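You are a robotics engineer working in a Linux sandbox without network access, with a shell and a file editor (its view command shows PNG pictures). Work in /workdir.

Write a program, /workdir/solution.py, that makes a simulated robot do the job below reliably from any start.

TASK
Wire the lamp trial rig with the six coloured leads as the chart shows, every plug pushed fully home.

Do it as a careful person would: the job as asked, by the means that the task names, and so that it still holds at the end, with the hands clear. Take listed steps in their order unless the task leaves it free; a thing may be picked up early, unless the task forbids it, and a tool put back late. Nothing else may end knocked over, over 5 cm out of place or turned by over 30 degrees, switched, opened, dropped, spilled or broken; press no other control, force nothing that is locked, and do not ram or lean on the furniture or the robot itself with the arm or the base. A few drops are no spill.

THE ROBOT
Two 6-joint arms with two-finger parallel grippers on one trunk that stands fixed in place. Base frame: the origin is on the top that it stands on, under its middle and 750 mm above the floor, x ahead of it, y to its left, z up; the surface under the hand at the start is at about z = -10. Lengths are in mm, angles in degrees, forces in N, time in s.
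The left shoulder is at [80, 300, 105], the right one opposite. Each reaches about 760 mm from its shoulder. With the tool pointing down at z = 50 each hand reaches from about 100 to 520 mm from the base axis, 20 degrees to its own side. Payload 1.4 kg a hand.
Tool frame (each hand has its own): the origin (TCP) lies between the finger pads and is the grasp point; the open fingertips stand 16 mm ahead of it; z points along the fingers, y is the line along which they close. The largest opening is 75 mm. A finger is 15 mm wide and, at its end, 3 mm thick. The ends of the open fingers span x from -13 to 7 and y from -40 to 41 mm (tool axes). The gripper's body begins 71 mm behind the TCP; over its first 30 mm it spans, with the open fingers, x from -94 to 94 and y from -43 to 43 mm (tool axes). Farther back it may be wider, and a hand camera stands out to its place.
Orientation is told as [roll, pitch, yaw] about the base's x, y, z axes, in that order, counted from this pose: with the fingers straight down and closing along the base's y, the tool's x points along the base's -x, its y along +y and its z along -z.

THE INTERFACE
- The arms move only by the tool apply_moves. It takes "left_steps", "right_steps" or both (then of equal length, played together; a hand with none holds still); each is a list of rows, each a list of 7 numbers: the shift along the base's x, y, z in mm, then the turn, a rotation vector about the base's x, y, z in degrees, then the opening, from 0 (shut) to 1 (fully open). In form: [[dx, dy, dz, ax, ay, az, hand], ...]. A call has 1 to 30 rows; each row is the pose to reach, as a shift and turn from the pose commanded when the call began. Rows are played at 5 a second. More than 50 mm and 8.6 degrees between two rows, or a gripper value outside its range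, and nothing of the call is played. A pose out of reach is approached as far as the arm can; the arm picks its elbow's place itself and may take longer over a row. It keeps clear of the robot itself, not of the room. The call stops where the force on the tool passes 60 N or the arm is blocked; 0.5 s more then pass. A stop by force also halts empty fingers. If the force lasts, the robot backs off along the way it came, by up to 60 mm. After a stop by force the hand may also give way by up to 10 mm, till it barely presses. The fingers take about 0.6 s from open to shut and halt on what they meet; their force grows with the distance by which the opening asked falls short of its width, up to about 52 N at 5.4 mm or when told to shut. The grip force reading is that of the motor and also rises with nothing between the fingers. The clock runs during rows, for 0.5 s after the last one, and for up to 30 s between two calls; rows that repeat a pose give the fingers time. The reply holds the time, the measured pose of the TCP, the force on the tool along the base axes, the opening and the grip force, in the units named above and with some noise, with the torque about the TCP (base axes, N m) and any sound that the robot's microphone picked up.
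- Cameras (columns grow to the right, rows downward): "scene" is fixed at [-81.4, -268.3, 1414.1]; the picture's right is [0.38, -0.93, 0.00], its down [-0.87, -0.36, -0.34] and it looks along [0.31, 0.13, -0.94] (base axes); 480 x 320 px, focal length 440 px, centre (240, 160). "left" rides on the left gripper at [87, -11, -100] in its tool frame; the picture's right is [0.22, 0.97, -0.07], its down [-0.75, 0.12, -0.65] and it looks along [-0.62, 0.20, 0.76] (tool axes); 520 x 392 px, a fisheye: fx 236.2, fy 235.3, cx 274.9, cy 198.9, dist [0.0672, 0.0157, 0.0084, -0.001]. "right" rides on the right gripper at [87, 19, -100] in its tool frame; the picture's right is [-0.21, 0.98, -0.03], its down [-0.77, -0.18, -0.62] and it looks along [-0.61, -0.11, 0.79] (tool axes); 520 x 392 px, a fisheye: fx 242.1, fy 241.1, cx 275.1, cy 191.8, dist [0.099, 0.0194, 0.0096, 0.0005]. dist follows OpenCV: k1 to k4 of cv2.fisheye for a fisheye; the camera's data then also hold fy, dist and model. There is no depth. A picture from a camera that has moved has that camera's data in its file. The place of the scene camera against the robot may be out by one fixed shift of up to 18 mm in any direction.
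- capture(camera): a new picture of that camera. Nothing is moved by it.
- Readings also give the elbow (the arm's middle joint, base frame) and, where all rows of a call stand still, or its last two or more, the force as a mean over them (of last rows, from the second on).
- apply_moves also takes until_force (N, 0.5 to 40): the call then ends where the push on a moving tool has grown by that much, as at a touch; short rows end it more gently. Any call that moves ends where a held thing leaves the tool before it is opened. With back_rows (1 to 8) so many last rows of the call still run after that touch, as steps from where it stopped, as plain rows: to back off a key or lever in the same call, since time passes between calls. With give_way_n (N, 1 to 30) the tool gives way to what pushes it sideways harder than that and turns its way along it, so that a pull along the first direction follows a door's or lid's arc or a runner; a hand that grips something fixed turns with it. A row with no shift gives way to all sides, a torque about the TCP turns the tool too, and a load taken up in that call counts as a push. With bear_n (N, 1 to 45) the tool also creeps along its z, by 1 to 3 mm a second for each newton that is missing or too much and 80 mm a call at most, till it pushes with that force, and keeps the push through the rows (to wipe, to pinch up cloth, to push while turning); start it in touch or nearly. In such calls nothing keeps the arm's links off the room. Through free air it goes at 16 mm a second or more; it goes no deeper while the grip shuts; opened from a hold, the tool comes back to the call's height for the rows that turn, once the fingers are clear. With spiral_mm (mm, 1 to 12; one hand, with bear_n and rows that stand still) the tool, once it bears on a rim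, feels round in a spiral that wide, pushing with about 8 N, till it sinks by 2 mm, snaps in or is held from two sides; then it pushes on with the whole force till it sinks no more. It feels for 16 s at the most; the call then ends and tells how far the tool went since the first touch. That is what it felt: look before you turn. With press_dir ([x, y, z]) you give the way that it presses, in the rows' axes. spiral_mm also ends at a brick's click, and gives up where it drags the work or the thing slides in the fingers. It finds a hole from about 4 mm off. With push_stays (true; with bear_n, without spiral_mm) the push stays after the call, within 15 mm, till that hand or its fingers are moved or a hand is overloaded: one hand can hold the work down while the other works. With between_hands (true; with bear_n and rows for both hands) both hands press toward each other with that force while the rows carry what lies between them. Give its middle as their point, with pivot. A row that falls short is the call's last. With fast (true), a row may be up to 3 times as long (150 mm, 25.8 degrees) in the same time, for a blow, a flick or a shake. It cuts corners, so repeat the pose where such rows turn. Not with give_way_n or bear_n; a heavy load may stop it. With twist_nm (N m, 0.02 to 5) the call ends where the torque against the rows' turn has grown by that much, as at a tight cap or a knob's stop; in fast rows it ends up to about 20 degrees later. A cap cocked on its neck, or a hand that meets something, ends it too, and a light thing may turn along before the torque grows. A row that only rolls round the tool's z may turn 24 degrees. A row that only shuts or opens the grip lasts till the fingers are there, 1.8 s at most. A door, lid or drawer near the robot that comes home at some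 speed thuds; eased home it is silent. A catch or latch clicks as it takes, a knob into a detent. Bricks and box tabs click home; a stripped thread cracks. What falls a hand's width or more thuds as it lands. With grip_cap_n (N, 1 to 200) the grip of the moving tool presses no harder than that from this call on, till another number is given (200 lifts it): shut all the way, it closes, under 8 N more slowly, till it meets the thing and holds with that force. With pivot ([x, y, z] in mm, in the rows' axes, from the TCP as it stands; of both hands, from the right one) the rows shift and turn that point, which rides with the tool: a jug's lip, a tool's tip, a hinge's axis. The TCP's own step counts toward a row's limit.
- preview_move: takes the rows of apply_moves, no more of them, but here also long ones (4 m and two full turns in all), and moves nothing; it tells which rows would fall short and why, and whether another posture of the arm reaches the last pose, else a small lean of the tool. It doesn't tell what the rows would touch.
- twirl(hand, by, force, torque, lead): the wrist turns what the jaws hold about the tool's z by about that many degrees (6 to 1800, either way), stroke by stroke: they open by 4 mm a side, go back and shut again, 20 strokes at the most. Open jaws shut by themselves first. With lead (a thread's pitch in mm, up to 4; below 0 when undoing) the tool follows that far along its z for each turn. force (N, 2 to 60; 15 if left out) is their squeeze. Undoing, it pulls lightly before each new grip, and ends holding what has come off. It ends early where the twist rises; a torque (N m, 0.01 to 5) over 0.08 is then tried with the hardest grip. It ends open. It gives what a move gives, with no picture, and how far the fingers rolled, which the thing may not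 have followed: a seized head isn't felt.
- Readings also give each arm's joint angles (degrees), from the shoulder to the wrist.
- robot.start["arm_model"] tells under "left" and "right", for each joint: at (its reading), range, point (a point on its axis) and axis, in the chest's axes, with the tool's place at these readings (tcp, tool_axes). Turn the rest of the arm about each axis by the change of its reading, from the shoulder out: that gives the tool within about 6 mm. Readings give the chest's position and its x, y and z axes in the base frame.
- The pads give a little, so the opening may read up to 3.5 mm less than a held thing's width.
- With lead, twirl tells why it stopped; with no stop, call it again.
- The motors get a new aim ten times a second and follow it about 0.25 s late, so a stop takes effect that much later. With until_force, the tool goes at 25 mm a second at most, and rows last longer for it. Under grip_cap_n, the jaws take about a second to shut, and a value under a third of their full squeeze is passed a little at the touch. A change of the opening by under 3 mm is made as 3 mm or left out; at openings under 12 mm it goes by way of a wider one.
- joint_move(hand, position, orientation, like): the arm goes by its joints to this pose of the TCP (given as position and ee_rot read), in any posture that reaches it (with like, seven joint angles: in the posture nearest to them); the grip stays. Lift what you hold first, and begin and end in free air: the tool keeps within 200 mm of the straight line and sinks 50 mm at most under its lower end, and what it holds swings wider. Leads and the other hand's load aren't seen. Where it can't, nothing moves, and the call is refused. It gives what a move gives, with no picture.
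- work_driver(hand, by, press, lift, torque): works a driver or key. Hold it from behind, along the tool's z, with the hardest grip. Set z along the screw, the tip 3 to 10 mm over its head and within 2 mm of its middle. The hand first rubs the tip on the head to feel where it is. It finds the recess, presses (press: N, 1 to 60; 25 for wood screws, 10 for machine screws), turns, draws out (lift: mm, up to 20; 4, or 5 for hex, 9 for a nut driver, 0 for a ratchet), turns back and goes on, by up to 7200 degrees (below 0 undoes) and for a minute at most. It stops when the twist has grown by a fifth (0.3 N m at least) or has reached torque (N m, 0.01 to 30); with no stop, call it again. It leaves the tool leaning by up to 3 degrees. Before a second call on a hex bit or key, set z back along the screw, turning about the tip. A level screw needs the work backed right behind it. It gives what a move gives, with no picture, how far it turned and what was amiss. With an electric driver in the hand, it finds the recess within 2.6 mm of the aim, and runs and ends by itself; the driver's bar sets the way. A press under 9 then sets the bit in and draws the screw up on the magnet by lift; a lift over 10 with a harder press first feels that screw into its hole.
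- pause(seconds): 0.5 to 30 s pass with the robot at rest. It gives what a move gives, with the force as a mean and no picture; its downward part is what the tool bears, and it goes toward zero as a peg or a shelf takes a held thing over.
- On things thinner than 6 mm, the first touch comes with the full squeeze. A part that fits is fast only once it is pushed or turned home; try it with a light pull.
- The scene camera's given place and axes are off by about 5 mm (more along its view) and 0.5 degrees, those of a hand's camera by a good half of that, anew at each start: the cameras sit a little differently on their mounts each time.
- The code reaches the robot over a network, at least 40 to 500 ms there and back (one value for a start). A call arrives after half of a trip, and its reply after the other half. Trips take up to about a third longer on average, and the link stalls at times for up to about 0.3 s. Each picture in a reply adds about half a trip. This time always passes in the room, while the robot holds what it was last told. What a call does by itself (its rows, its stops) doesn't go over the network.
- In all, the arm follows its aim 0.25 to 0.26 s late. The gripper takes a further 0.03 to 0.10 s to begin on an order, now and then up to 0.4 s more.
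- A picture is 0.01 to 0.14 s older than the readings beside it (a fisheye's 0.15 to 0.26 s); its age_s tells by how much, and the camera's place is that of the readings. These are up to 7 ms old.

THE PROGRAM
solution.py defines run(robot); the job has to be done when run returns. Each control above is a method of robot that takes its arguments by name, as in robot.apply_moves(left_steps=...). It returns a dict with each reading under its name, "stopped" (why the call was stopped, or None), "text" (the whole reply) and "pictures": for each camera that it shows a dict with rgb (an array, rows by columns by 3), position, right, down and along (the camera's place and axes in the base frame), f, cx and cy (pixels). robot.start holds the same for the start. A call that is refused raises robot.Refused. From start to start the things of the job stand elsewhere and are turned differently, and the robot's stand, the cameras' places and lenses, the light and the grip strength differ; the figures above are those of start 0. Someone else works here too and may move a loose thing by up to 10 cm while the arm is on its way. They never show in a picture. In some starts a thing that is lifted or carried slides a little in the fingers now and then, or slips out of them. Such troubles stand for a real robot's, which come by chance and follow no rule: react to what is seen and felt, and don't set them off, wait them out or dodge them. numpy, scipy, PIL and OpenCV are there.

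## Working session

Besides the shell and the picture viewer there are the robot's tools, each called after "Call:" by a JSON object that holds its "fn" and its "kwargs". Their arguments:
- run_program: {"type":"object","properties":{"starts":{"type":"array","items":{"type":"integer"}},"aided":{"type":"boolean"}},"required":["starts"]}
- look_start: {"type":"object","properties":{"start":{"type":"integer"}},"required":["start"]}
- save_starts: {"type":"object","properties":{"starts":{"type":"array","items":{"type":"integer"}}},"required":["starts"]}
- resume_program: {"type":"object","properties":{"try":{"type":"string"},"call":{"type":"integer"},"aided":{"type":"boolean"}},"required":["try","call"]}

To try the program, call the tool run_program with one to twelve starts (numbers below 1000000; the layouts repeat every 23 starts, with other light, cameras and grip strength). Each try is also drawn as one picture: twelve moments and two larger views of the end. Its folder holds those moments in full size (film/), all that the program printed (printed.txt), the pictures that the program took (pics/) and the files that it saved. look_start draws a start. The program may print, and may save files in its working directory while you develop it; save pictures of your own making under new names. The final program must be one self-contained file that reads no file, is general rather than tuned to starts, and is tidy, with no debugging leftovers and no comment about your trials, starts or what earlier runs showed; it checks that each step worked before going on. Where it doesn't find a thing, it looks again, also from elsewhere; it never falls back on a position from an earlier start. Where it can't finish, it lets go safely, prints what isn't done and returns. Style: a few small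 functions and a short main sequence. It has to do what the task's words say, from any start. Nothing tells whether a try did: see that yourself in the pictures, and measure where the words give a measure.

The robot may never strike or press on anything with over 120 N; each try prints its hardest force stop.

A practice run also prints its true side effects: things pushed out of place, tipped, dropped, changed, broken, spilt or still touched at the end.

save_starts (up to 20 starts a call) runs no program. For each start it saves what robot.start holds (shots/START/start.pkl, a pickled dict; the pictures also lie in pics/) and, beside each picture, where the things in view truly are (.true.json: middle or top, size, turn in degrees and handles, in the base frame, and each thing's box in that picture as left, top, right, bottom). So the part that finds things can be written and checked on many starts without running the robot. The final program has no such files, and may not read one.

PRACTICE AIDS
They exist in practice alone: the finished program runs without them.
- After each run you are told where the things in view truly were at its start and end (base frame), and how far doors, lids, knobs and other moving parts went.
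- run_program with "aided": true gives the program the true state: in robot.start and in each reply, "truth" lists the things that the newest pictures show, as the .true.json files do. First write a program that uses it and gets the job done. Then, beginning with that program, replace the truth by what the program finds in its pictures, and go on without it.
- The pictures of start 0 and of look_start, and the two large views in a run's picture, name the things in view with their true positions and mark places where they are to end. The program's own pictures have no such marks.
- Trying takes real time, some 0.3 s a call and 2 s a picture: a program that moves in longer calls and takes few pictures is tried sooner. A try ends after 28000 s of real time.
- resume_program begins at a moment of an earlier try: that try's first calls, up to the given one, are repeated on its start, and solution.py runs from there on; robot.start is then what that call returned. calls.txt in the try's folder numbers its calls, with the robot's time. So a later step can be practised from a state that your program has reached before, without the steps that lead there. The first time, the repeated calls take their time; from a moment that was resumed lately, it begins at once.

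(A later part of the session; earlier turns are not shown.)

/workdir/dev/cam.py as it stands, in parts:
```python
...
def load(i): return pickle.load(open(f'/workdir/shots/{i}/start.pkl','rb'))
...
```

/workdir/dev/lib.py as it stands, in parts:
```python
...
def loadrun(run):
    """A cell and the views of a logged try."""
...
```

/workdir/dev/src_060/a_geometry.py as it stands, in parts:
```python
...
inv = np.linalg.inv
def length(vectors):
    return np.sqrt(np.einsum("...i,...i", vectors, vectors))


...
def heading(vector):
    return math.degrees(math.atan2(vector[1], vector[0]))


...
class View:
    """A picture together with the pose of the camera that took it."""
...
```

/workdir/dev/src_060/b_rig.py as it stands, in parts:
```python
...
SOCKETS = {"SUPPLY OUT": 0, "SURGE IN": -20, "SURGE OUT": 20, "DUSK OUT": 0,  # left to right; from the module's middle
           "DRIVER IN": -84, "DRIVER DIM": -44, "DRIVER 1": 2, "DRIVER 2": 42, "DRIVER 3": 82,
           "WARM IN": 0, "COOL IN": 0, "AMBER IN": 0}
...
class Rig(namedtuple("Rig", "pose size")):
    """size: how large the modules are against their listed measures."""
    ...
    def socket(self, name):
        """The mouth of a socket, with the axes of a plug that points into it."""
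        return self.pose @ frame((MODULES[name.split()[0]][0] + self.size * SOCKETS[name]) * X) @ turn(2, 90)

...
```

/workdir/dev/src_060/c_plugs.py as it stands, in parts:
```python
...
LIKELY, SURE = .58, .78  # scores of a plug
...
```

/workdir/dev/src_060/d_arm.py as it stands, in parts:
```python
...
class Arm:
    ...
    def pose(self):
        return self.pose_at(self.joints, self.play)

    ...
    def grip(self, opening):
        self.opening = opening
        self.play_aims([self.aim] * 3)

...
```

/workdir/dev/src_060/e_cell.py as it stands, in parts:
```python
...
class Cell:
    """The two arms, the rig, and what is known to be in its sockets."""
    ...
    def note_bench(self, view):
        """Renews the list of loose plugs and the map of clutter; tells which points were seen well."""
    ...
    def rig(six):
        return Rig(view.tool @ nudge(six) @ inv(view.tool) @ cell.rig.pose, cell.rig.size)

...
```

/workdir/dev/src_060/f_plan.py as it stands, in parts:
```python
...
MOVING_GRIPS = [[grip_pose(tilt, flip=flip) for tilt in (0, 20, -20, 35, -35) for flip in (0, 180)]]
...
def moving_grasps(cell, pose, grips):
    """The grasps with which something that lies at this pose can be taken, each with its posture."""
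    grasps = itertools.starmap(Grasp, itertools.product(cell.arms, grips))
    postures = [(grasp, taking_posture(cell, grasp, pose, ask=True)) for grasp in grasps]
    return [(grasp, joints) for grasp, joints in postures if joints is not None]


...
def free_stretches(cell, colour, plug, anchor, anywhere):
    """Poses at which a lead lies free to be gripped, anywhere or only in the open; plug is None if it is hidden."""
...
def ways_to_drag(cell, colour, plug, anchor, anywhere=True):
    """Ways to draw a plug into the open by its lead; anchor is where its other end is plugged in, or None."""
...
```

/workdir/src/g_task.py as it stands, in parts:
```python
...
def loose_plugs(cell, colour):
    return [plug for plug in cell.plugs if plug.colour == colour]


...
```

View /workdir/runs/060_start7058/film.png

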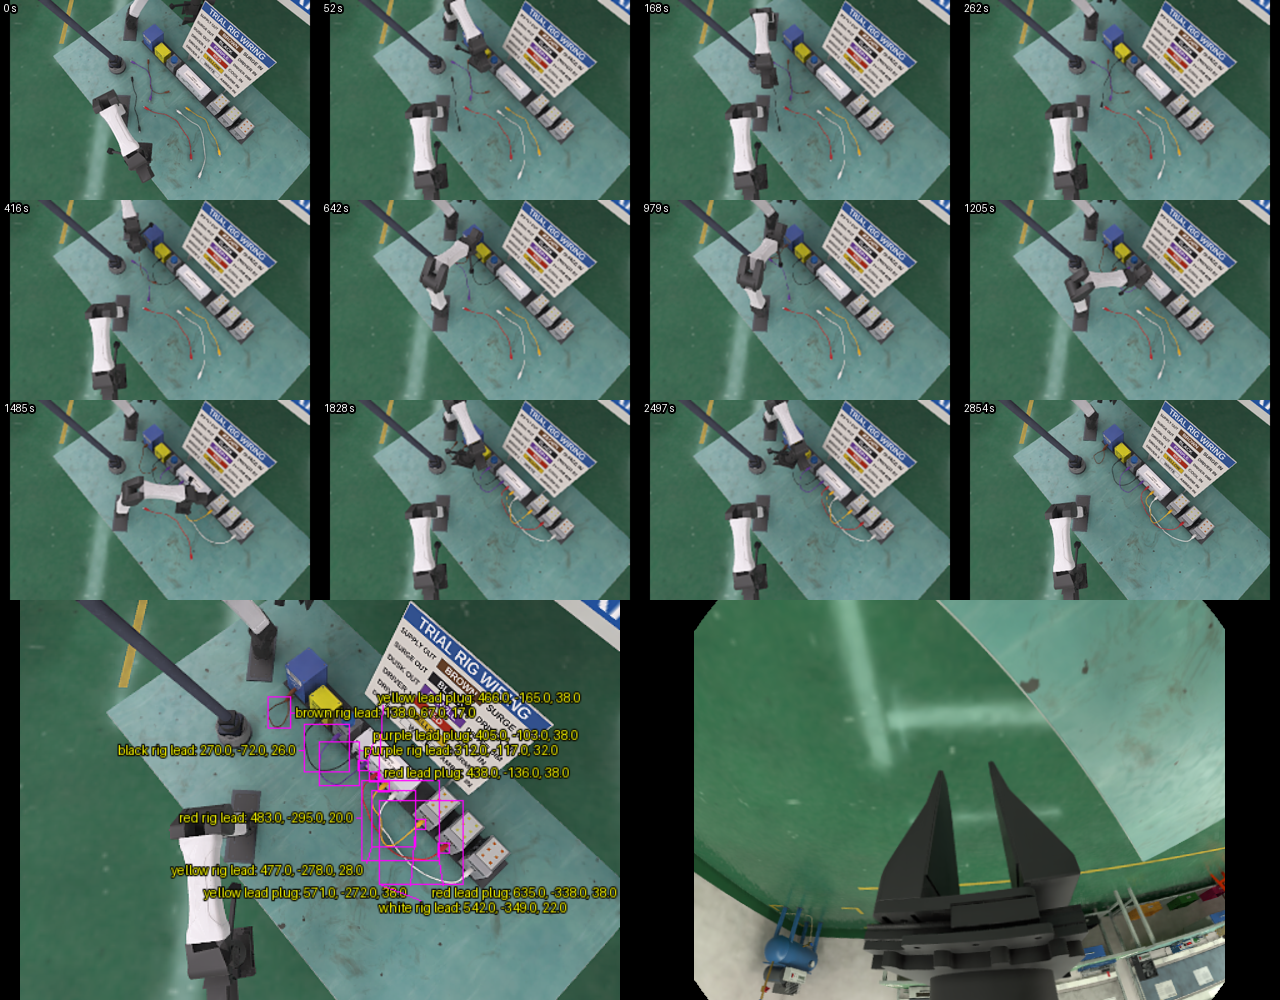

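View /workdir/v/a.png

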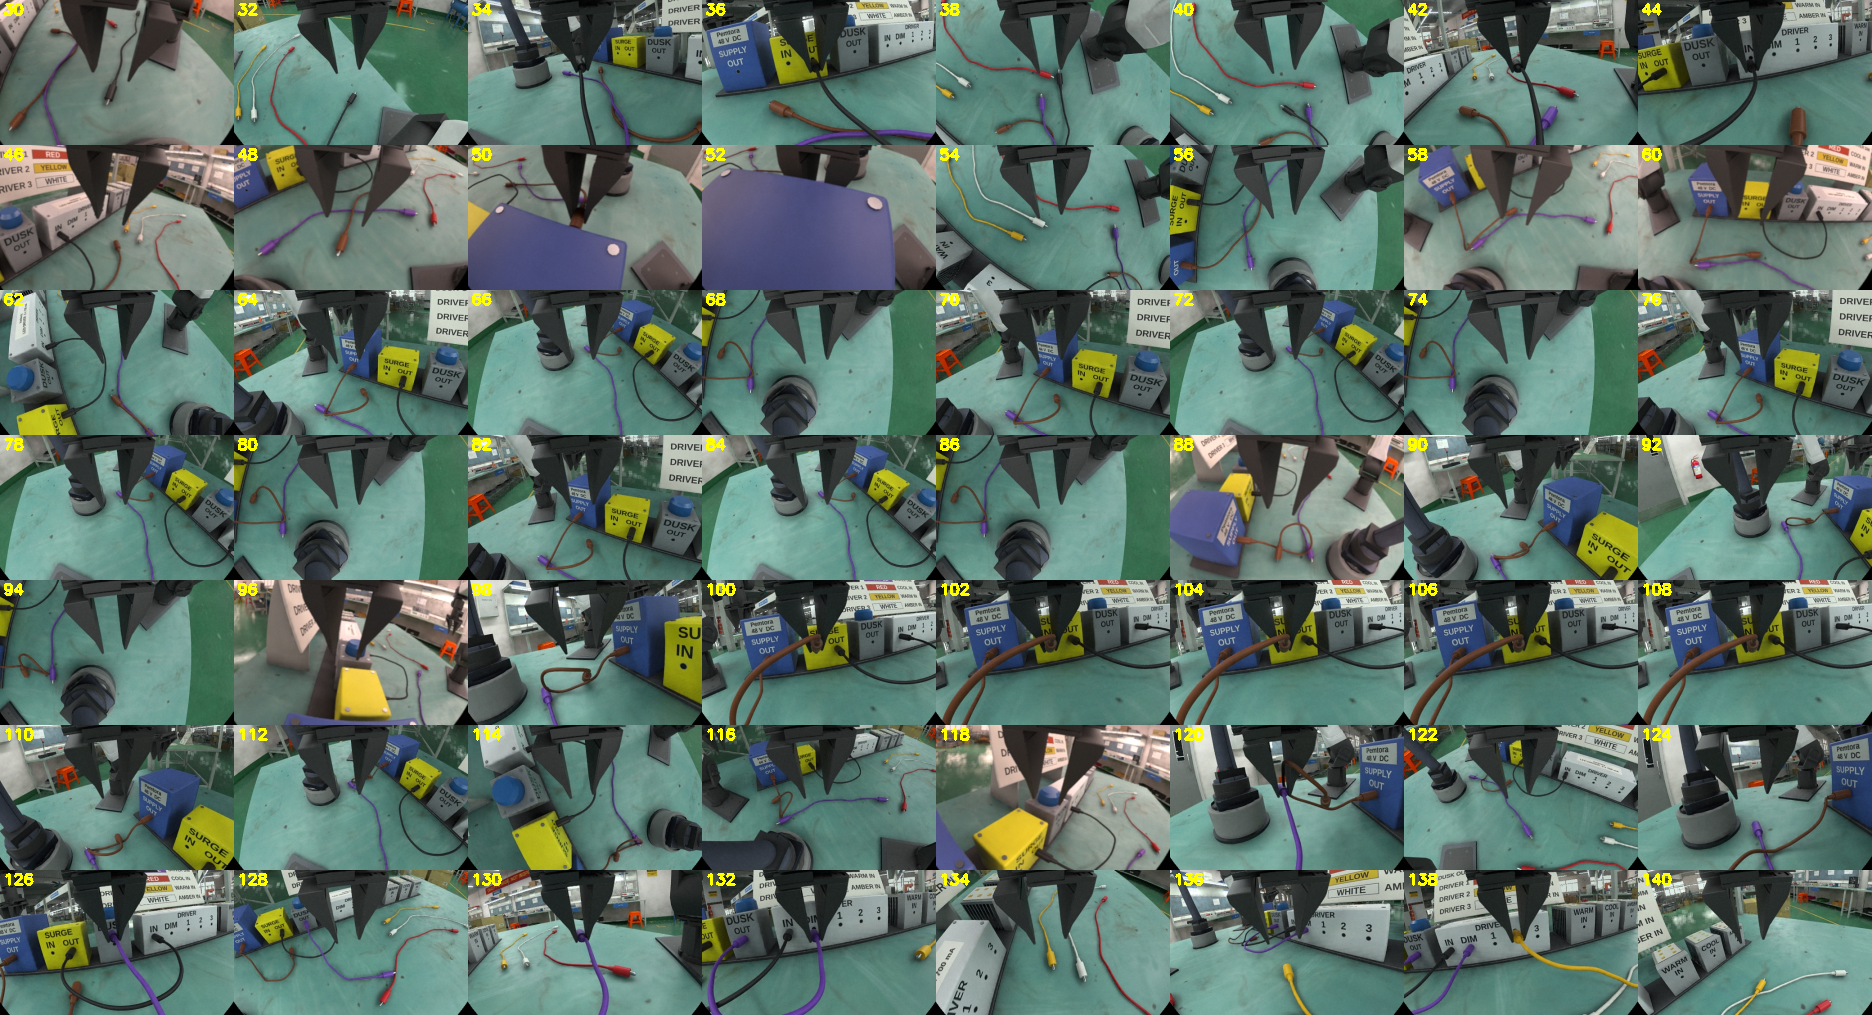

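```bash
cd /workdir; python3 dev/t_end.py 060_start70{48,49,50,51}; cp v/a.png v/e1.png; python3 dev/t_end.py 060_start70{52,53,54,55}; cp v/a.png v/e2.png; python3 dev/t_end.py 060_start70{56,57,59}; cp v/a.png v/e3.png; python3 dev/t_pics.py 060_start7058 '[98,99,100,101,-6,-5,-4,-3]' 0.9; grep -n -A60 "^def lead_" src/f_plan.py | head -90; grep -n -A26 "^def ways_to_drag" src/f_plan.py
```

```text
181:def ways_to_drag(cell, colour, plug, anchor, anywhere=True):
182-    """Ways to draw a plug into the open by its lead; anchor is where its other end is plugged in, or None."""
183-    poses = free_stretches(cell, colour, plug, anchor, anywhere)
184-    if not poses:
185-        return
186-    start, span = cell.rig.pose[:3, 3] if anchor is None else anchor, length(np.subtract(*mouths(cell, colour)))
187-    end = (plug.pose if plug else max(poses, key=lambda pose: length(pose[:3, 3] - start)))[:3, 3]
188-    poses.sort(key=lambda pose: abs(length(pose[:3, 3] - end) - 70))
189-    for grips, pose in itertools.product(MOVING_GRIPS[:2], poses[::4]):
190-        spots = pose[:3, 3] + cell.random.uniform((-200, -200, 0), (200, 200, 0), (400, 3))
191-        pulls = length(spots - end) - length(pose[:3, 3] - end)
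192-        costs = length(spots - pose[:3, 3]) - .7 * pulls - 200 * roomy(cell, end + pulls[:, None] * unit(spots - end))
193-        costs += 500 * (pulls < 70)
194-        allowed = (pulls > 35) & roomy(cell, spots)
195-        if anchor is not None:
196-            at_plug = plug and length(pose[:3, 3] - apply(plug.pose, -60 * X)) < 40
197-            allowed &= length(spots - anchor) < max(length(pose[:3, 3] - anchor), 130, span if at_plug else 0)
198-        starts = moving_grasps(cell, pose, grips) if allowed.any() else []
199-        for place in (frame(spots[i], pose[:3, :3]) for i in np.argsort(costs) if allowed[i]):
200-            grasp = carrying_grasp(cell, starts, place, 0)
201-            if grasp:
202-                yield drag_lead, grasp, pose, place
203-                break
204-
205-
```

View /workdir/v/a.png

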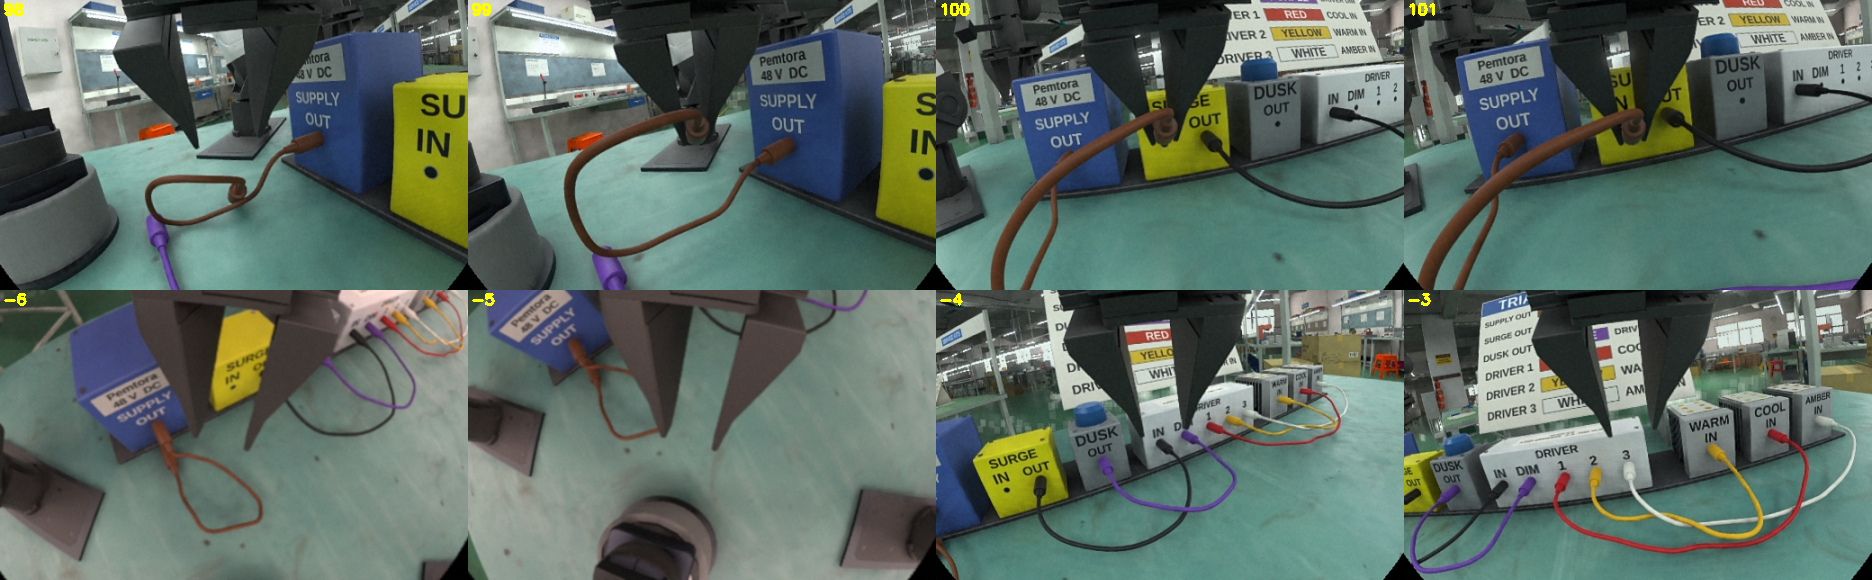

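View /workdir/v/e1.png

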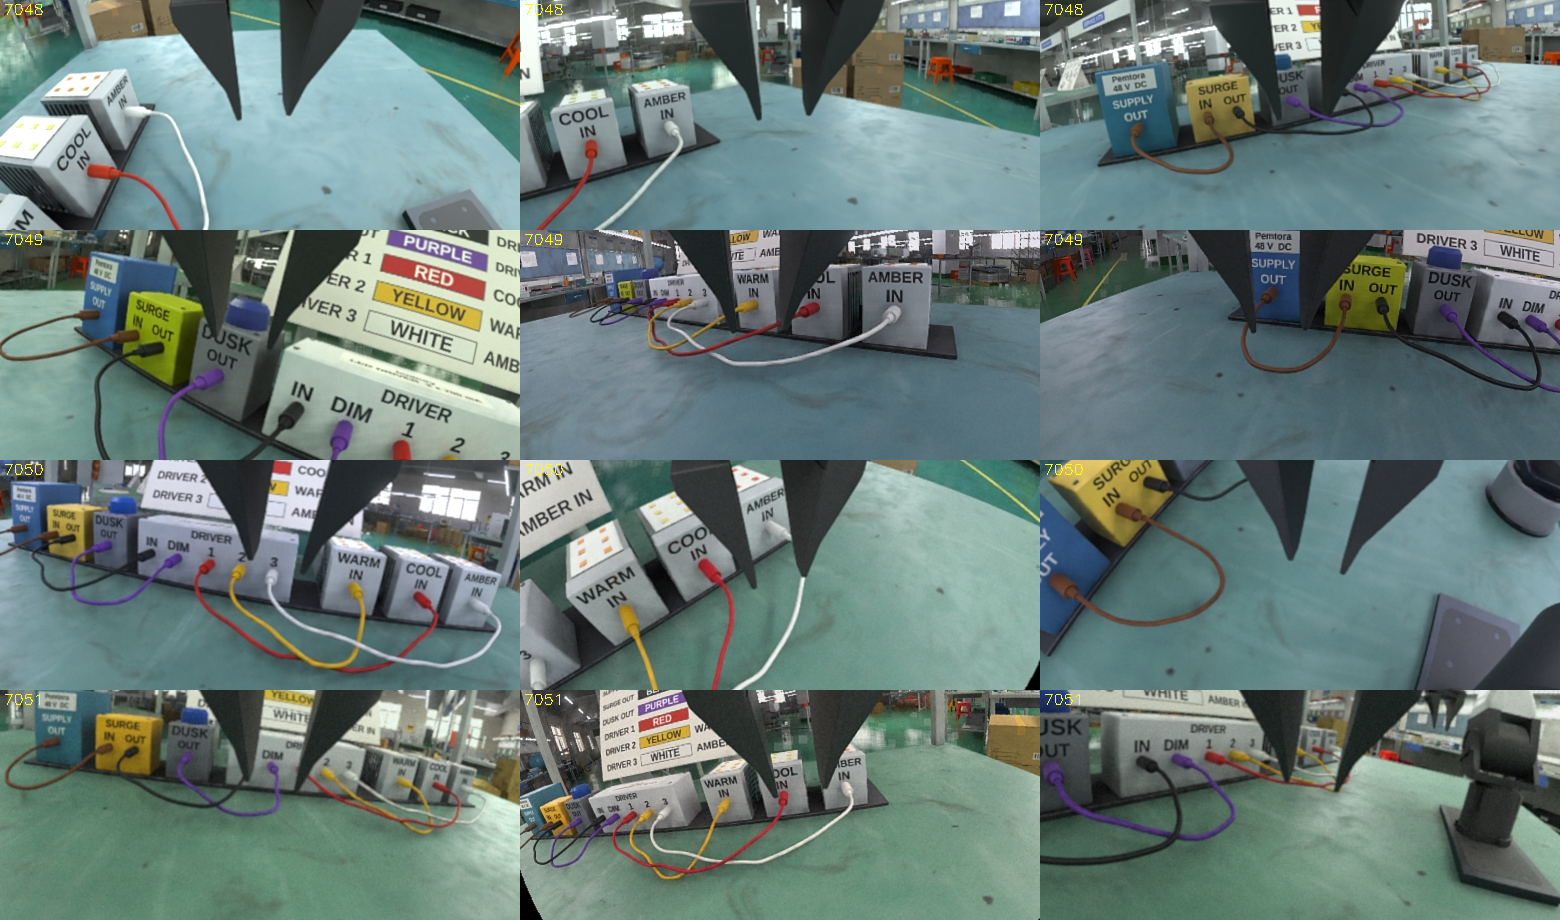

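View /workdir/v/e2.png

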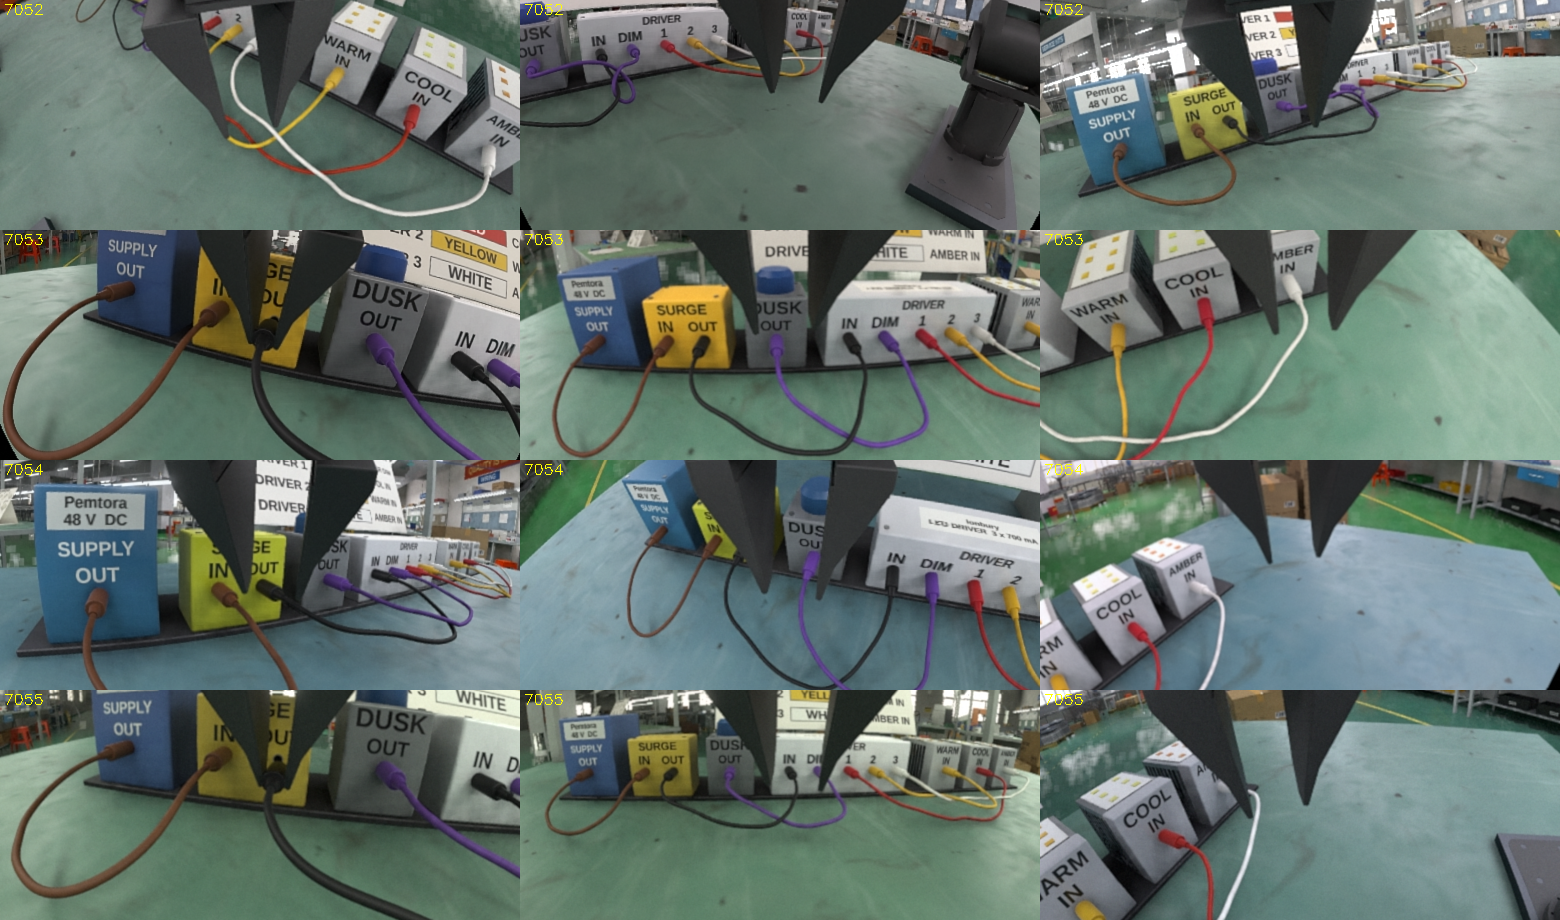

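View /workdir/v/e3.png

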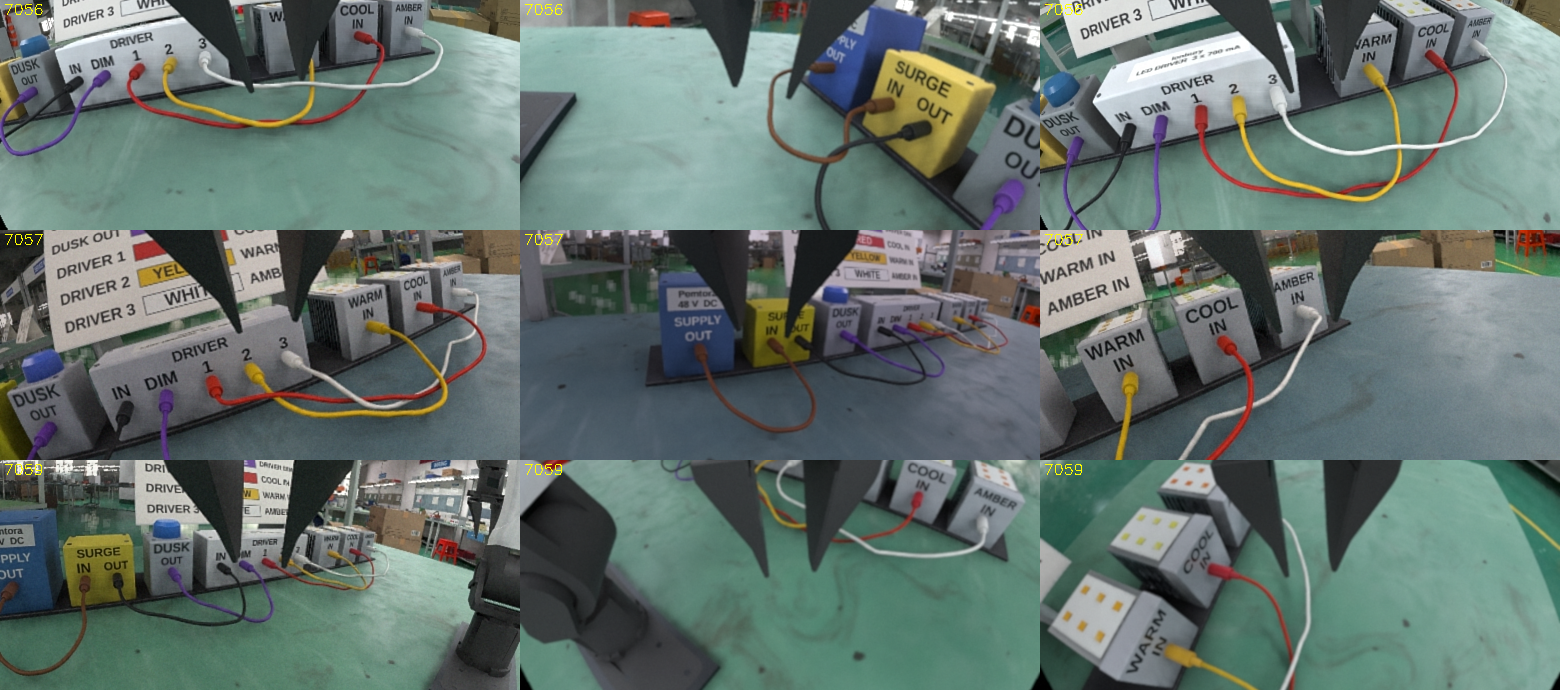

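```bash
cd /workdir; sed -n 1,28p src/f_plan.py; sed -n 60,181p src/f_plan.py; sed -n 28,56p src/g_task.py; cat dev/t_step.py; cat dev/lib.py; grep -n -A16 "^def find_lead\|^def lead_points\|^def stretches" src/c_plugs.py
```

```text
# ---------------------------------------------------------------- choosing how to take a plug

HOVER = frame(60 * Z)
ONTO_BENCH = frame(-6 * Z)
# grip: the tool's pose in the plug's axes; lean: the hand's turn about the plug as it is pushed in;
# room: how far the plug is drawn back from the socket for its run-up.
Grasp = namedtuple("Grasp", "arm grip lean room", defaults=[0, 0])


def grip_pose(tilt, back=0, flip=0):
    """The fingertips at the plug's underside, back mm behind its middle, the hand tilted back by tilt."""
    underside = frame((-back, 0, -RADIUS)) @ turn(2, flip)
    return underside @ turn(1, 180 - tilt) @ frame((-1 - 5 * np.sign(tilt), 0, -15))


PLUGGING_GRIPS = [grip_pose(tilt, back=7) for tilt in (36, 40)]
REVERSED_GRIPS = [grip_pose(tilt, back=5, flip=180) for tilt in (0, -10)]  # need no room behind, but see no socket
ROOMS = 20, 12, 6
LEANS = [0], [-20, 20], [-40, 40], [-55, 55]
MOVING_GRIPS = [[grip_pose(tilt, flip=flip) for tilt in (0, 20, -20, 35, -35) for flip in (0, 180)]]
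MOVING_GRIPS += [[turn(0, lean) @ grip_pose(tilt, flip=flip) for tilt in (0, 20, 35) for flip in (0, 180)
                  for lean in leans] for leans in ([-12, 12], [-22, 22])]  # leaning away, the hand gets nearer the rig


def is_reversed(grasp):
    return grasp.grip[1, 1] < 0




def is_cramped(cell, socket):
    plainest = plugging_grasps(cell, socket)[0]
    return is_reversed(plainest) or plainest.room < ROOMS[0] or abs(plainest.lean) > 20


def moving_grasps(cell, pose, grips):
    """The grasps with which something that lies at this pose can be taken, each with its posture."""
    grasps = itertools.starmap(Grasp, itertools.product(cell.arms, grips))
    postures = [(grasp, taking_posture(cell, grasp, pose, ask=True)) for grasp in grasps]
    return [(grasp, joints) for grasp, joints in postures if joints is not None]


def swing(cell, pose, side):
    """How far a plug is turned away from the rig, counted the way round that leaves its lead unlooped.

    side is 1 for the lead's left end and -1 for its right one."""
    return (heading(pose[:3, 0]) - heading(cell.rig.pose[:, 1]) - 90 * side + 180) % 360 - 180 + 90 * side


def turns_by(start, end, angle):
    """Whether the hand, between these postures, turns by that angle and not the other way round."""
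    return start is not None and end is not None and abs((end - start) @ (1, 0, 0, 0, 0, -1) - angle) < 180


def carrying_grasp(cell, starts, place, angle):
    """The first of these grasps with which the hand can go on to this place, turning by angle, or None."""
    for grasp, start in starts:
        end = taking_posture(cell, grasp, place)
        if turns_by(start, end, angle) and cell.may_take(grasp.arm, end):
            return grasp


def mouths(cell, colour):
    return [cell.rig.socket(name)[:3, 3] for name in cell.chart[colour]]


def in_bow(cell, colour, spots, spare=0):
    """Which spots lie between the rig and the bow that this lead makes once it is wired."""
    left, right = mouths(cell, colour)
    local = (spots - (left + right) / 2) @ cell.rig.pose[:3, :2]
    return length(local / (length(right - left) / 2 + 20 + spare, 140 + spare)) < 1


def fenced_in(cell, spots, spare=0):
    """Which spots lie behind a wired lead; a plug lifted from there would be threaded through it."""
    return np.any([in_bow(cell, colour, spots, spare) & (cell.filled >= set(ends))
                   for colour, ends in cell.chart.items()], 0)


def roomy(cell, spots):
    """Which spots lie in the open before the rig."""
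    from_foot = np.min([length(spots - foot) for foot in FEET.values()], 0)
    before_rig = (apply(inv(cell.rig.pose), spots)[:, 1] < -70) & cell.rig.on_bench(spots, 50) & ~fenced_in(cell, spots)
    return before_rig & (160 < from_foot) & (from_foot < 500) & (length(spots) > 140) & (spots[:, 0] > 30)


def places_to_lay(cell, plug, socket, side, anchor):
    """Places for a plug and the turn to each; first those that are bare and bend its lead gently."""
    start, mouth = plug.pose[:3, 3], cell.rig.socket(socket)[:3, 3]
    spots = start + cell.random.uniform((-300, -300, 0), (300, 300, 0), (4000, 3))
    swings = cell.random.uniform(-150, 150, len(spots))
    turns = swings - swing(cell, plug.pose, side)
    bent = apply(plug.pose, 140 * (np.sinc(turns / 360)[:, None] * level(turns / 2) - X))
    costs = length(spots - bent) + .6 * abs(turns) + 1500 * on_map(cv2.blur(cell.clutter, (35, 35)), spots)
    for earlier in cell.laid[:-1]:  # places at which it didn't stay
        costs += 200 * (length(spots - earlier) < 100)
    allowed = roomy(cell, spots)
    if anchor is not None:
        allowed &= length(spots - anchor) < max(length(start - anchor), length(mouth - anchor))
    return [(frame(spots[i], plug.pose[:3, :3]) @ turn(2, turns[i]), turns[i]) for i in np.argsort(costs) if allowed[i]]


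def ways_to_plug(cell, plug, socket, side):
    for grasp in plugging_grasps(cell, socket):
        start = taking_posture(cell, grasp, plug.pose)
        end = grasp.arm.solve(plugging_pose(cell, grasp, socket))
        if turns_by(start, end, -swing(cell, plug.pose, side)) and cell.may_take(grasp.arm, start):
            yield plug_in, grasp, plug, socket


def ways_to_unstick(cell, socket):
    """Two ways to push a stuck plug home, then ways to take it out again."""
    grasps = plugging_grasps(cell, socket)
    yield from ((press_home, grasp, socket) for grasp in grasps[:2])
    for grasp in grasps:
        if socket in cell.sources and taking_posture(cell, grasp, cell.sources[socket]) is not None:
            yield take_out, grasp, socket


def ways_to_move(cell, plug, socket, side, anchor):
    """Ways to lay a plug where it can be taken to its socket, if possible even after it has swung back."""
    def suits(place, spare, ask):
        swung = (place @ frame(-30 * X) @ turn(2, by) @ frame(30 * X) for by in (-spare, spare, 0))
        return all(any(taking_posture(cell, grasp, pose, ask) is not None for grasp in later) for pose in swung)

    later = plugging_grasps(cell, socket)
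    starts = next(filter(None, (moving_grasps(cell, plug.pose, grips) for grips in MOVING_GRIPS)), [])
    places = places_to_lay(cell, plug, socket, side, anchor) if starts else []
    for spare, (place, angle) in itertools.product((25, 5), places):
        grasp = suits(place, spare, ask=False) and carrying_grasp(cell, starts, place, angle)
        if grasp and suits(place, spare, ask=True):
            yield move_plug, grasp, plug, place


def free_stretches(cell, colour, plug, anchor, anywhere):
    """Poses at which a lead lies free to be gripped, anywhere or only in the open; plug is None if it is hidden."""
    if plug:
        for back in (90, 200):
            look_at(cell, apply(plug.pose, -back * X))
        near = length(BENCH_MAP - apply(plug.pose, -120 * X)) < 220
    else:
        near = length(BENCH_MAP - np.mean(mouths(cell, colour), 0)) < 550
    near &= (box_distance(cell.obstacles(), BENCH_MAP) > 12) & (anywhere | ~fenced_in(cell, BENCH_MAP))
    if anchor is not None:
        near &= length(BENCH_MAP - anchor) > 100  # nearer to its socket the lead hangs in the air
    height = frame((cell.rig.bench() + RADIUS) * Z)
    return [height @ pose for pose in find_lead(cell.contrast * near[..., None], colour)]


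def ways_to_drag(cell, colour, plug, anchor, anywhere=True):


def look_at(cell, spot):
    """Looks down on a spot of the bench; tells which points of the map were seen well."""
    view = next(views_of(cell, spot, range(0, 360, 30), (-35, -15, 5, 25)), None)
    return cell.note_bench(view) if view else np.zeros(cell.clutter.shape, bool)


def loose_plugs(cell, colour):
    return [plug for plug in cell.plugs if plug.colour == colour]


def forget(cell, plugs):
    cell.plugs = [plug for plug in cell.plugs if all(plug is not other for other in plugs)]


def search(cell, colour):
    """The loose plugs of a lead; looks over the bench till as many are surely known as there should be."""
    count = len(set(cell.chart[colour]) - cell.filled - cell.stuck)
    middle = np.mean([MODULES[name.split()[0]][0] for name in cell.chart[colour]])
    offsets = grid(np.arange(-440, 441, 40), np.arange(-200, 161, 40), [0]).reshape(-1, 3)
    spots = apply(cell.rig.pose, offsets[length(offsets).argsort()] + (middle, -210, -SOCKET_HEIGHT))
    doubts = [plug.pose[:3, 3] for plug in loose_plugs(cell, colour) if plug.score < SURE]
    spots = spots[(box_distance(STAND, spots) > 10) & (spots[:, 0] > -100) & cell.rig.on_bench(spots, 25)]
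    spots = np.vstack([*cell.hints.pop(colour, []), *doubts, spots])
    while sum(plug.score > SURE for plug in loose_plugs(cell, colour)) < count and len(spots):
        spots = spots[~on_map(look_at(cell, spots[0]), spots) & (length(spots - spots[0]) > 70)]
    return loose_plugs(cell, colour)[:count]

exec(open('dev/lib.py').read())
# usage: RUN CALL colour  -> the steps that the planner offers with the views taken in that step
run,call,colour=sys.argv[1],int(sys.argv[2]),sys.argv[3]
c,V,C=loadrun(run); S=c.D['snaps'][call]; d=dict(S['cell']); d.pop('views'); c.__dict__.update(d); c.rig=Rig(*c.rig); c.clutter=c.clutter.astype(float); c.plugs=[Plug(*p) for p in S['plugs']]
for a,dd in zip(c.arms,S['arms']): a.__dict__.update(dd)
nxt=min([k for k in c.D['snaps'] if k>call]+[1e9])
for v in V:
    if call<v.call<=nxt and 'look_at' in v.why: c.note_bench(v)
look_at=lambda cell,spot:np.ones(cell.clutter.shape,bool); Cell.may_take=lambda *a:True
def s(a):
    if isinstance(a,Plug): return s(a.pose)
    if isinstance(a,Grasp): return '%s(t%.0f)'%(a.arm.name,np.degrees(np.arctan2(a.grip[0,2],-a.grip[2,2])))
    if isinstance(a,np.ndarray): return '(%.0f,%.0f|%.0f)'%(*a[:2,3],heading(a[:3,0]))+'f'*int(fenced_in(c,a[:3,3]))
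    return str(a)
print([s(p) for p in loose_plugs(c,colour)],[s(c.rig.socket(n)) for n in c.chart[colour]]); t=time.time()
for st in itertools.islice(next_steps(c,colour,len(sys.argv)>4),5): print(st[0].__name__,*map(s,st[1:]),'%.0fs'%(time.time()-t))
import os; os.environ['OPENBLAS_NUM_THREADS']='1'
import sys,glob,pickle,json,time; sys.path.insert(0,'/workdir/dev')
for _f in sorted(glob.glob('/workdir/src/*.py')): exec(compile(open(_f).read(),_f,'exec'))
from mont import mont
from cam import load,truth
np.set_printoptions(precision=2,suppress=True,linewidth=170)
def calviews(f):
    x,D=pickle.load(open(f,'rb')); S=[]
    for d in D: v=View.__new__(View); v.__dict__.update(d); S.append(v)
    return x,S
def loadrun(run):
    """A cell and the views of a logged try."""
    D=pickle.load(open(f'/workdir/runs/{run}/log.pkl','rb')); g=globals(); old=g['look_for_rig']; g['look_for_rig']=lambda *v:rig_at(*D['numbers'])
    c=Cell(type('R',(),dict(start=D['start'] if 'scene' in D['start'].get('pictures',{}) else load(0)))); g['look_for_rig']=old; c.margin=15; c.doubt=0
    for a,e in zip(c.arms,D['errors']): a.errors=e
    V=[]
    for d in D['views']: v=View.__new__(View); v.__dict__.update(d); v.arm=c.arms[d['arm']=='right']; V.append(v)
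    F=[f for f in sorted(glob.glob(f'/workdir/runs/{run}/pics/*.png'),key=lambda f:int(os.path.basename(f).split('_')[0])) if 'scene' not in f][-len(V):]
    for v,f in zip(V,F):
        v.file=f; assert v.arm.name in os.path.basename(f)
        if v.rgb is None: v.rgb=cv2.imread(f)[...,::-1].copy()
    c.D=D
    return c,V,D['calls']
def show(V,idx,out='/workdir/v/a.png',cols=4,s=1.,crop=None,draw=None):
    ims=[]
    for i in idx:
        im=(255*(V[i].rgb[...,::-1]/255.)**.75).astype(np.uint8); im=cv2.resize(im,None,fx=s,fy=s,interpolation=cv2.INTER_CUBIC)
        if draw:
            for p,col in draw(V[i]):
                for q in V[i].pixels(p).reshape(-1,2): cv2.circle(im,tuple(((q+.5)*s).astype(int)),1,col,-1)
        if crop:
            x,y=(V[i].pixels(apply(V[i].tool,(0,0,15)))*s).astype(int); w,h=int(crop[0]*s/2),int(crop[1]*s/2); im=im[y-h:y+h,x-w:x+w]
        im=im[::-1,::-1].copy(); cv2.putText(im,str(i),(3,14),0,.5,(0,255,255),1); ims.append(im)
    mont(ims,out,cols)
149:def find_lead(contrast, colour):
150-    """Poses, at the map's height, along the stretches of a lead that lie free."""
151-    strengths = {name: cv2.GaussianBlur(strength_of(name, contrast), (0, 0), .8) for name in LEAD_TINTS}
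152-    image, anything = strengths[colour] / length(LEAD_TINTS[colour]), np.max([*strengths.values()], 0) > .3
153-    spots, headings = BENCH_MAP[image > .25][::3], range(0, 180, 15)
154-    patch = grid(range(-16, 17, 4), [0, -8, 8, -11, 11, -14, 14], [0])[:, :, 0]
155-    strips = spots[:, None, None, None] + [apply(turn(2, angle), patch) for angle in headings]
156-    values, alone = on_map(image, strips), on_map(anything, strips[..., 1:, :]).sum((-1, -2)) < 3
157-    scores = (values[..., 0] - values[..., 1:3].max(-1)).min(-1) * alone
158-    poses = [frame(spots[i]) @ turn(2, headings[j]) for i, j in enumerate(scores.argmax(1)) if scores[i, j] > .2
159-             and max(strengths, key=lambda name: on_map(strengths[name], strips[i, j, :, 0]).sum()) == colour]
160-    if len(poses) < 4:
161-        return []
162-    groups = fclusterdata([pose[:3, 3] for pose in poses], 60, "distance")
163-    return np.array(poses)[groups == np.bincount(groups).argmax()]
164-
165-
```

```bash
cd /workdir; sed -n '/^class View/,/^def /p' src/a_geometry.py | head -16; cat > dev/t_7058.py <<'E'
exec(open('dev/lib.py').read())
c,V,C=loadrun('048_start7012'); S=c.D['snaps'][max(c.D['snaps'])]; d=dict(S['cell']); d.pop('views'); c.__dict__.update(d); c.rig=Rig(*c.rig); c.clutter=0*c.clutter.astype(float); c.plugs=[]
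for a,dd in zip(c.arms,S['arms']): a.__dict__.update(dd)
c.filled=set(SOCKETS)-{'SURGE IN'}; c.stuck=set()
F=sorted(glob.glob('runs/060_start7058/pics/*.png'),key=lambda f:int(os.path.basename(f).split('_')[0]))
def s(a):
    if isinstance(a,Plug): return s(a.pose)+'%.2f'%a.score
    if isinstance(a,Grasp): return '%s(t%.0f)'%(a.arm.name,np.degrees(np.arctan2(a.grip[0,2],-a.grip[2,2])))
    if isinstance(a,np.ndarray): return '(%.0f,%.0f|%.0f)'%(*a[:2,3],heading(a[:3,0]))
    return str(a)
look_at=lambda cell,spot:np.ones(cell.clutter.shape,bool); Cell.may_take=lambda *a:True
anchor=c.rig.socket('SUPPLY OUT')[:3,3]; print('anchor',anchor)
for f in F[-16:-4]:
    if 'scene' in f: continue
    v=View(dict(json.load(open(f[:-3]+'json')),rgb=cv2.imread(f)[...,::-1].copy())); a=c.arms['right' in f]; v.arm=a; v.opening=27; v.tool=v.pose@inv(a.mount)
    c.note_bench(v); P=loose_plugs(c,'brown'); p=next((p for p in P if p.score>SURE),None)
    poses=free_stretches(c,'brown',p,anchor,True)
    print(os.path.basename(f),[s(p) for p in P],len(poses),[s(q)+'%d'%length(q[:3,3]-anchor)+'g%d'%len(moving_grasps(c,q,MOVING_GRIPS[0]+MOVING_GRIPS[1])) for q in poses[::4]],[[*map(s,w[1:])] for w in itertools.islice(ways_to_drag(c,'brown',p,anchor),1)])
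E
timeout 500 python3 dev/t_7058.py
```

```text
class View:
    """A picture together with the pose of the camera that took it."""

    def __init__(self, picture):
        self.rgb = picture["rgb"]
        axes = np.array([picture[key] for key in ("right", "down", "along")]).T
        self.pose = frame(picture["position"], Rotation.from_matrix(axes).as_matrix())
        self.focal = np.array([picture["f"], picture.get("fy", picture["f"])])
        self.centre = np.array([picture["cx"], picture["cy"]]) - 0.5
        self.fisheye = picture.get("dist") if picture.get("model") == "fisheye" else None

    def pixels(self, points):
        local = apply(inv(self.pose), points)
        off_axis = length(local[..., :2]) + 1e-9
        angle = np.minimum(np.arctan2(off_axis, local[..., 2]), 1.5)
        if self.fisheye is None:
anchor [168.42 144.14  43.59]
2169_left.png ['(156,95|45)0.97'] 26 ['(142,-14|60)164g13', '(148,-2|60)151g13', '(154,2|60)147g13', '(160,10|60)139g9', '(166,20|60)129g8', '(170,28|60)121g8', '(174,38|60)112g7'] []
2180_left.png ['(163,97|-148)0.73'] 21 ['(104,28|105)137g17', '(108,50|60)117g4', '(114,4|120)154g17', '(154,14|60)135g9', '(160,20|60)129g8', '(166,38|75)111g7'] [['left(t-0)', '(108,12|120)', '(74,137|120)']]
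2184_left.png ['(163,97|-148)0.73'] 15 ['(100,30|105)137g17', '(110,12|120)148g17', '(154,16|60)133g9', '(160,28|60)121g7'] [['left(t20)', '(106,18|120)', '(117,96|120)']]
2188_left.png ['(155,95|44)0.97'] 33 ['(104,22|120)142g17', '(108,16|120)146g17', '(144,-10|60)160g13', '(150,2|60)147g13', '(156,6|60)143g12', '(160,18|60)131g8', '(166,22|60)127g8', '(170,32|60)117g8', '(176,40|60)110g7'] []
2199_left.png ['(163,97|-148)0.72'] 17 ['(104,28|105)137g17', '(112,8|120)151g17', '(150,10|60)139g13', '(158,18|60)131g8', '(164,36|75)113g7'] [['left(t20)', '(150,10|60)', '(185,24|60)']]
2204_left.png ['(163,97|-148)0.72'] 15 ['(104,20|120)144g16', '(108,56|45)112g2', '(156,18|60)131g8', '(162,30|60)119g7'] [['left(t-0)', '(108,10|120)', '(136,77|120)']]
2209_left.png ['(156,95|45)0.98', '(193,91|-135)0.58'] 32 ['(104,18|120)146g16', '(108,14|120)147g17', '(144,-14|60)163g13', '(150,0|60)149g13', '(156,10|60)139g12', '(162,16|60)133g8', '(168,24|60)125g8', '(172,34|60)115g8'] []
2220_left.png ['(163,97|-149)0.71', '(193,91|-135)0.58'] 19 ['(104,28|105)137g17', '(110,54|45)113g2', '(148,6|60)144g13', '(154,16|60)133g9', '(160,26|60)123g7'] [['left(t20)', '(154,10|60)', '(187,26|60)']]
2224_left.png ['(163,97|-149)0.71', '(193,91|-135)0.58'] 16 ['(104,18|120)146g16', '(108,16|120)146g17', '(152,10|60)139g12', '(160,22|60)127g8'] [['left(t-0)', '(108,16|120)', '(88,120|120)']]
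2228_left.png ['(155,95|45)0.97', '(193,91|-135)0.58'] 33 ['(100,30|105)137g17', '(108,14|120)147g17', '(144,-8|60)158g13', '(150,-2|60)151g13', '(154,8|60)141g12', '(160,10|60)139g9', '(166,24|60)125g8', '(170,34|60)115g7', '(176,38|60)112g8'] []
2239_left.png ['(163,97|-148)0.72', '(193,91|-135)0.58'] 19 ['(104,26|105)139g17', '(110,8|120)152g17', '(114,4|120)154g17', '(154,14|60)135g9', '(160,26|60)123g7'] [['left(t-0)', '(108,18|120)', '(88,123|120)']]
2243_left.png ['(163,97|-148)0.72', '(193,91|-135)0.58'] 16 ['(102,28|105)138g17', '(110,8|120)152g17', '(154,12|60)137g10', '(160,24|60)125g8'] [['left(t-0)', '(108,14|120)', '(76,118|120)']]
```

```bash
cd /workdir; cmp solution.py runs/060_start7059/solution.py && echo "solution.py is the version of the last twelve tries"; grep -n "^import\|^from" solution.py; grep -c "open(\|truth\|pickle" solution.py; grep -n "print(" solution.py
```

```text
solution.py is the version of the last twelve tries
9:import itertools
10:import math
11:import re
12:from collections import namedtuple
13:from contextlib import suppress
15:import cv2
16:import numpy as np
17:from scipy.cluster.hierarchy import fclusterdata
18:from scipy.interpolate import interp1d
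19:from scipy.optimize import least_squares, linear_sum_assignment
20:from scipy.spatial.distance import cdist
21:from scipy.spatial.transform import Rotation
0
1585:            print(f"{colour} lead: {trouble}")
1620:        print(trouble)
1623:    print(f"Not done: no plug is home in {', '.join(missing)}." if missing else "All twelve plugs snapped in.")
```

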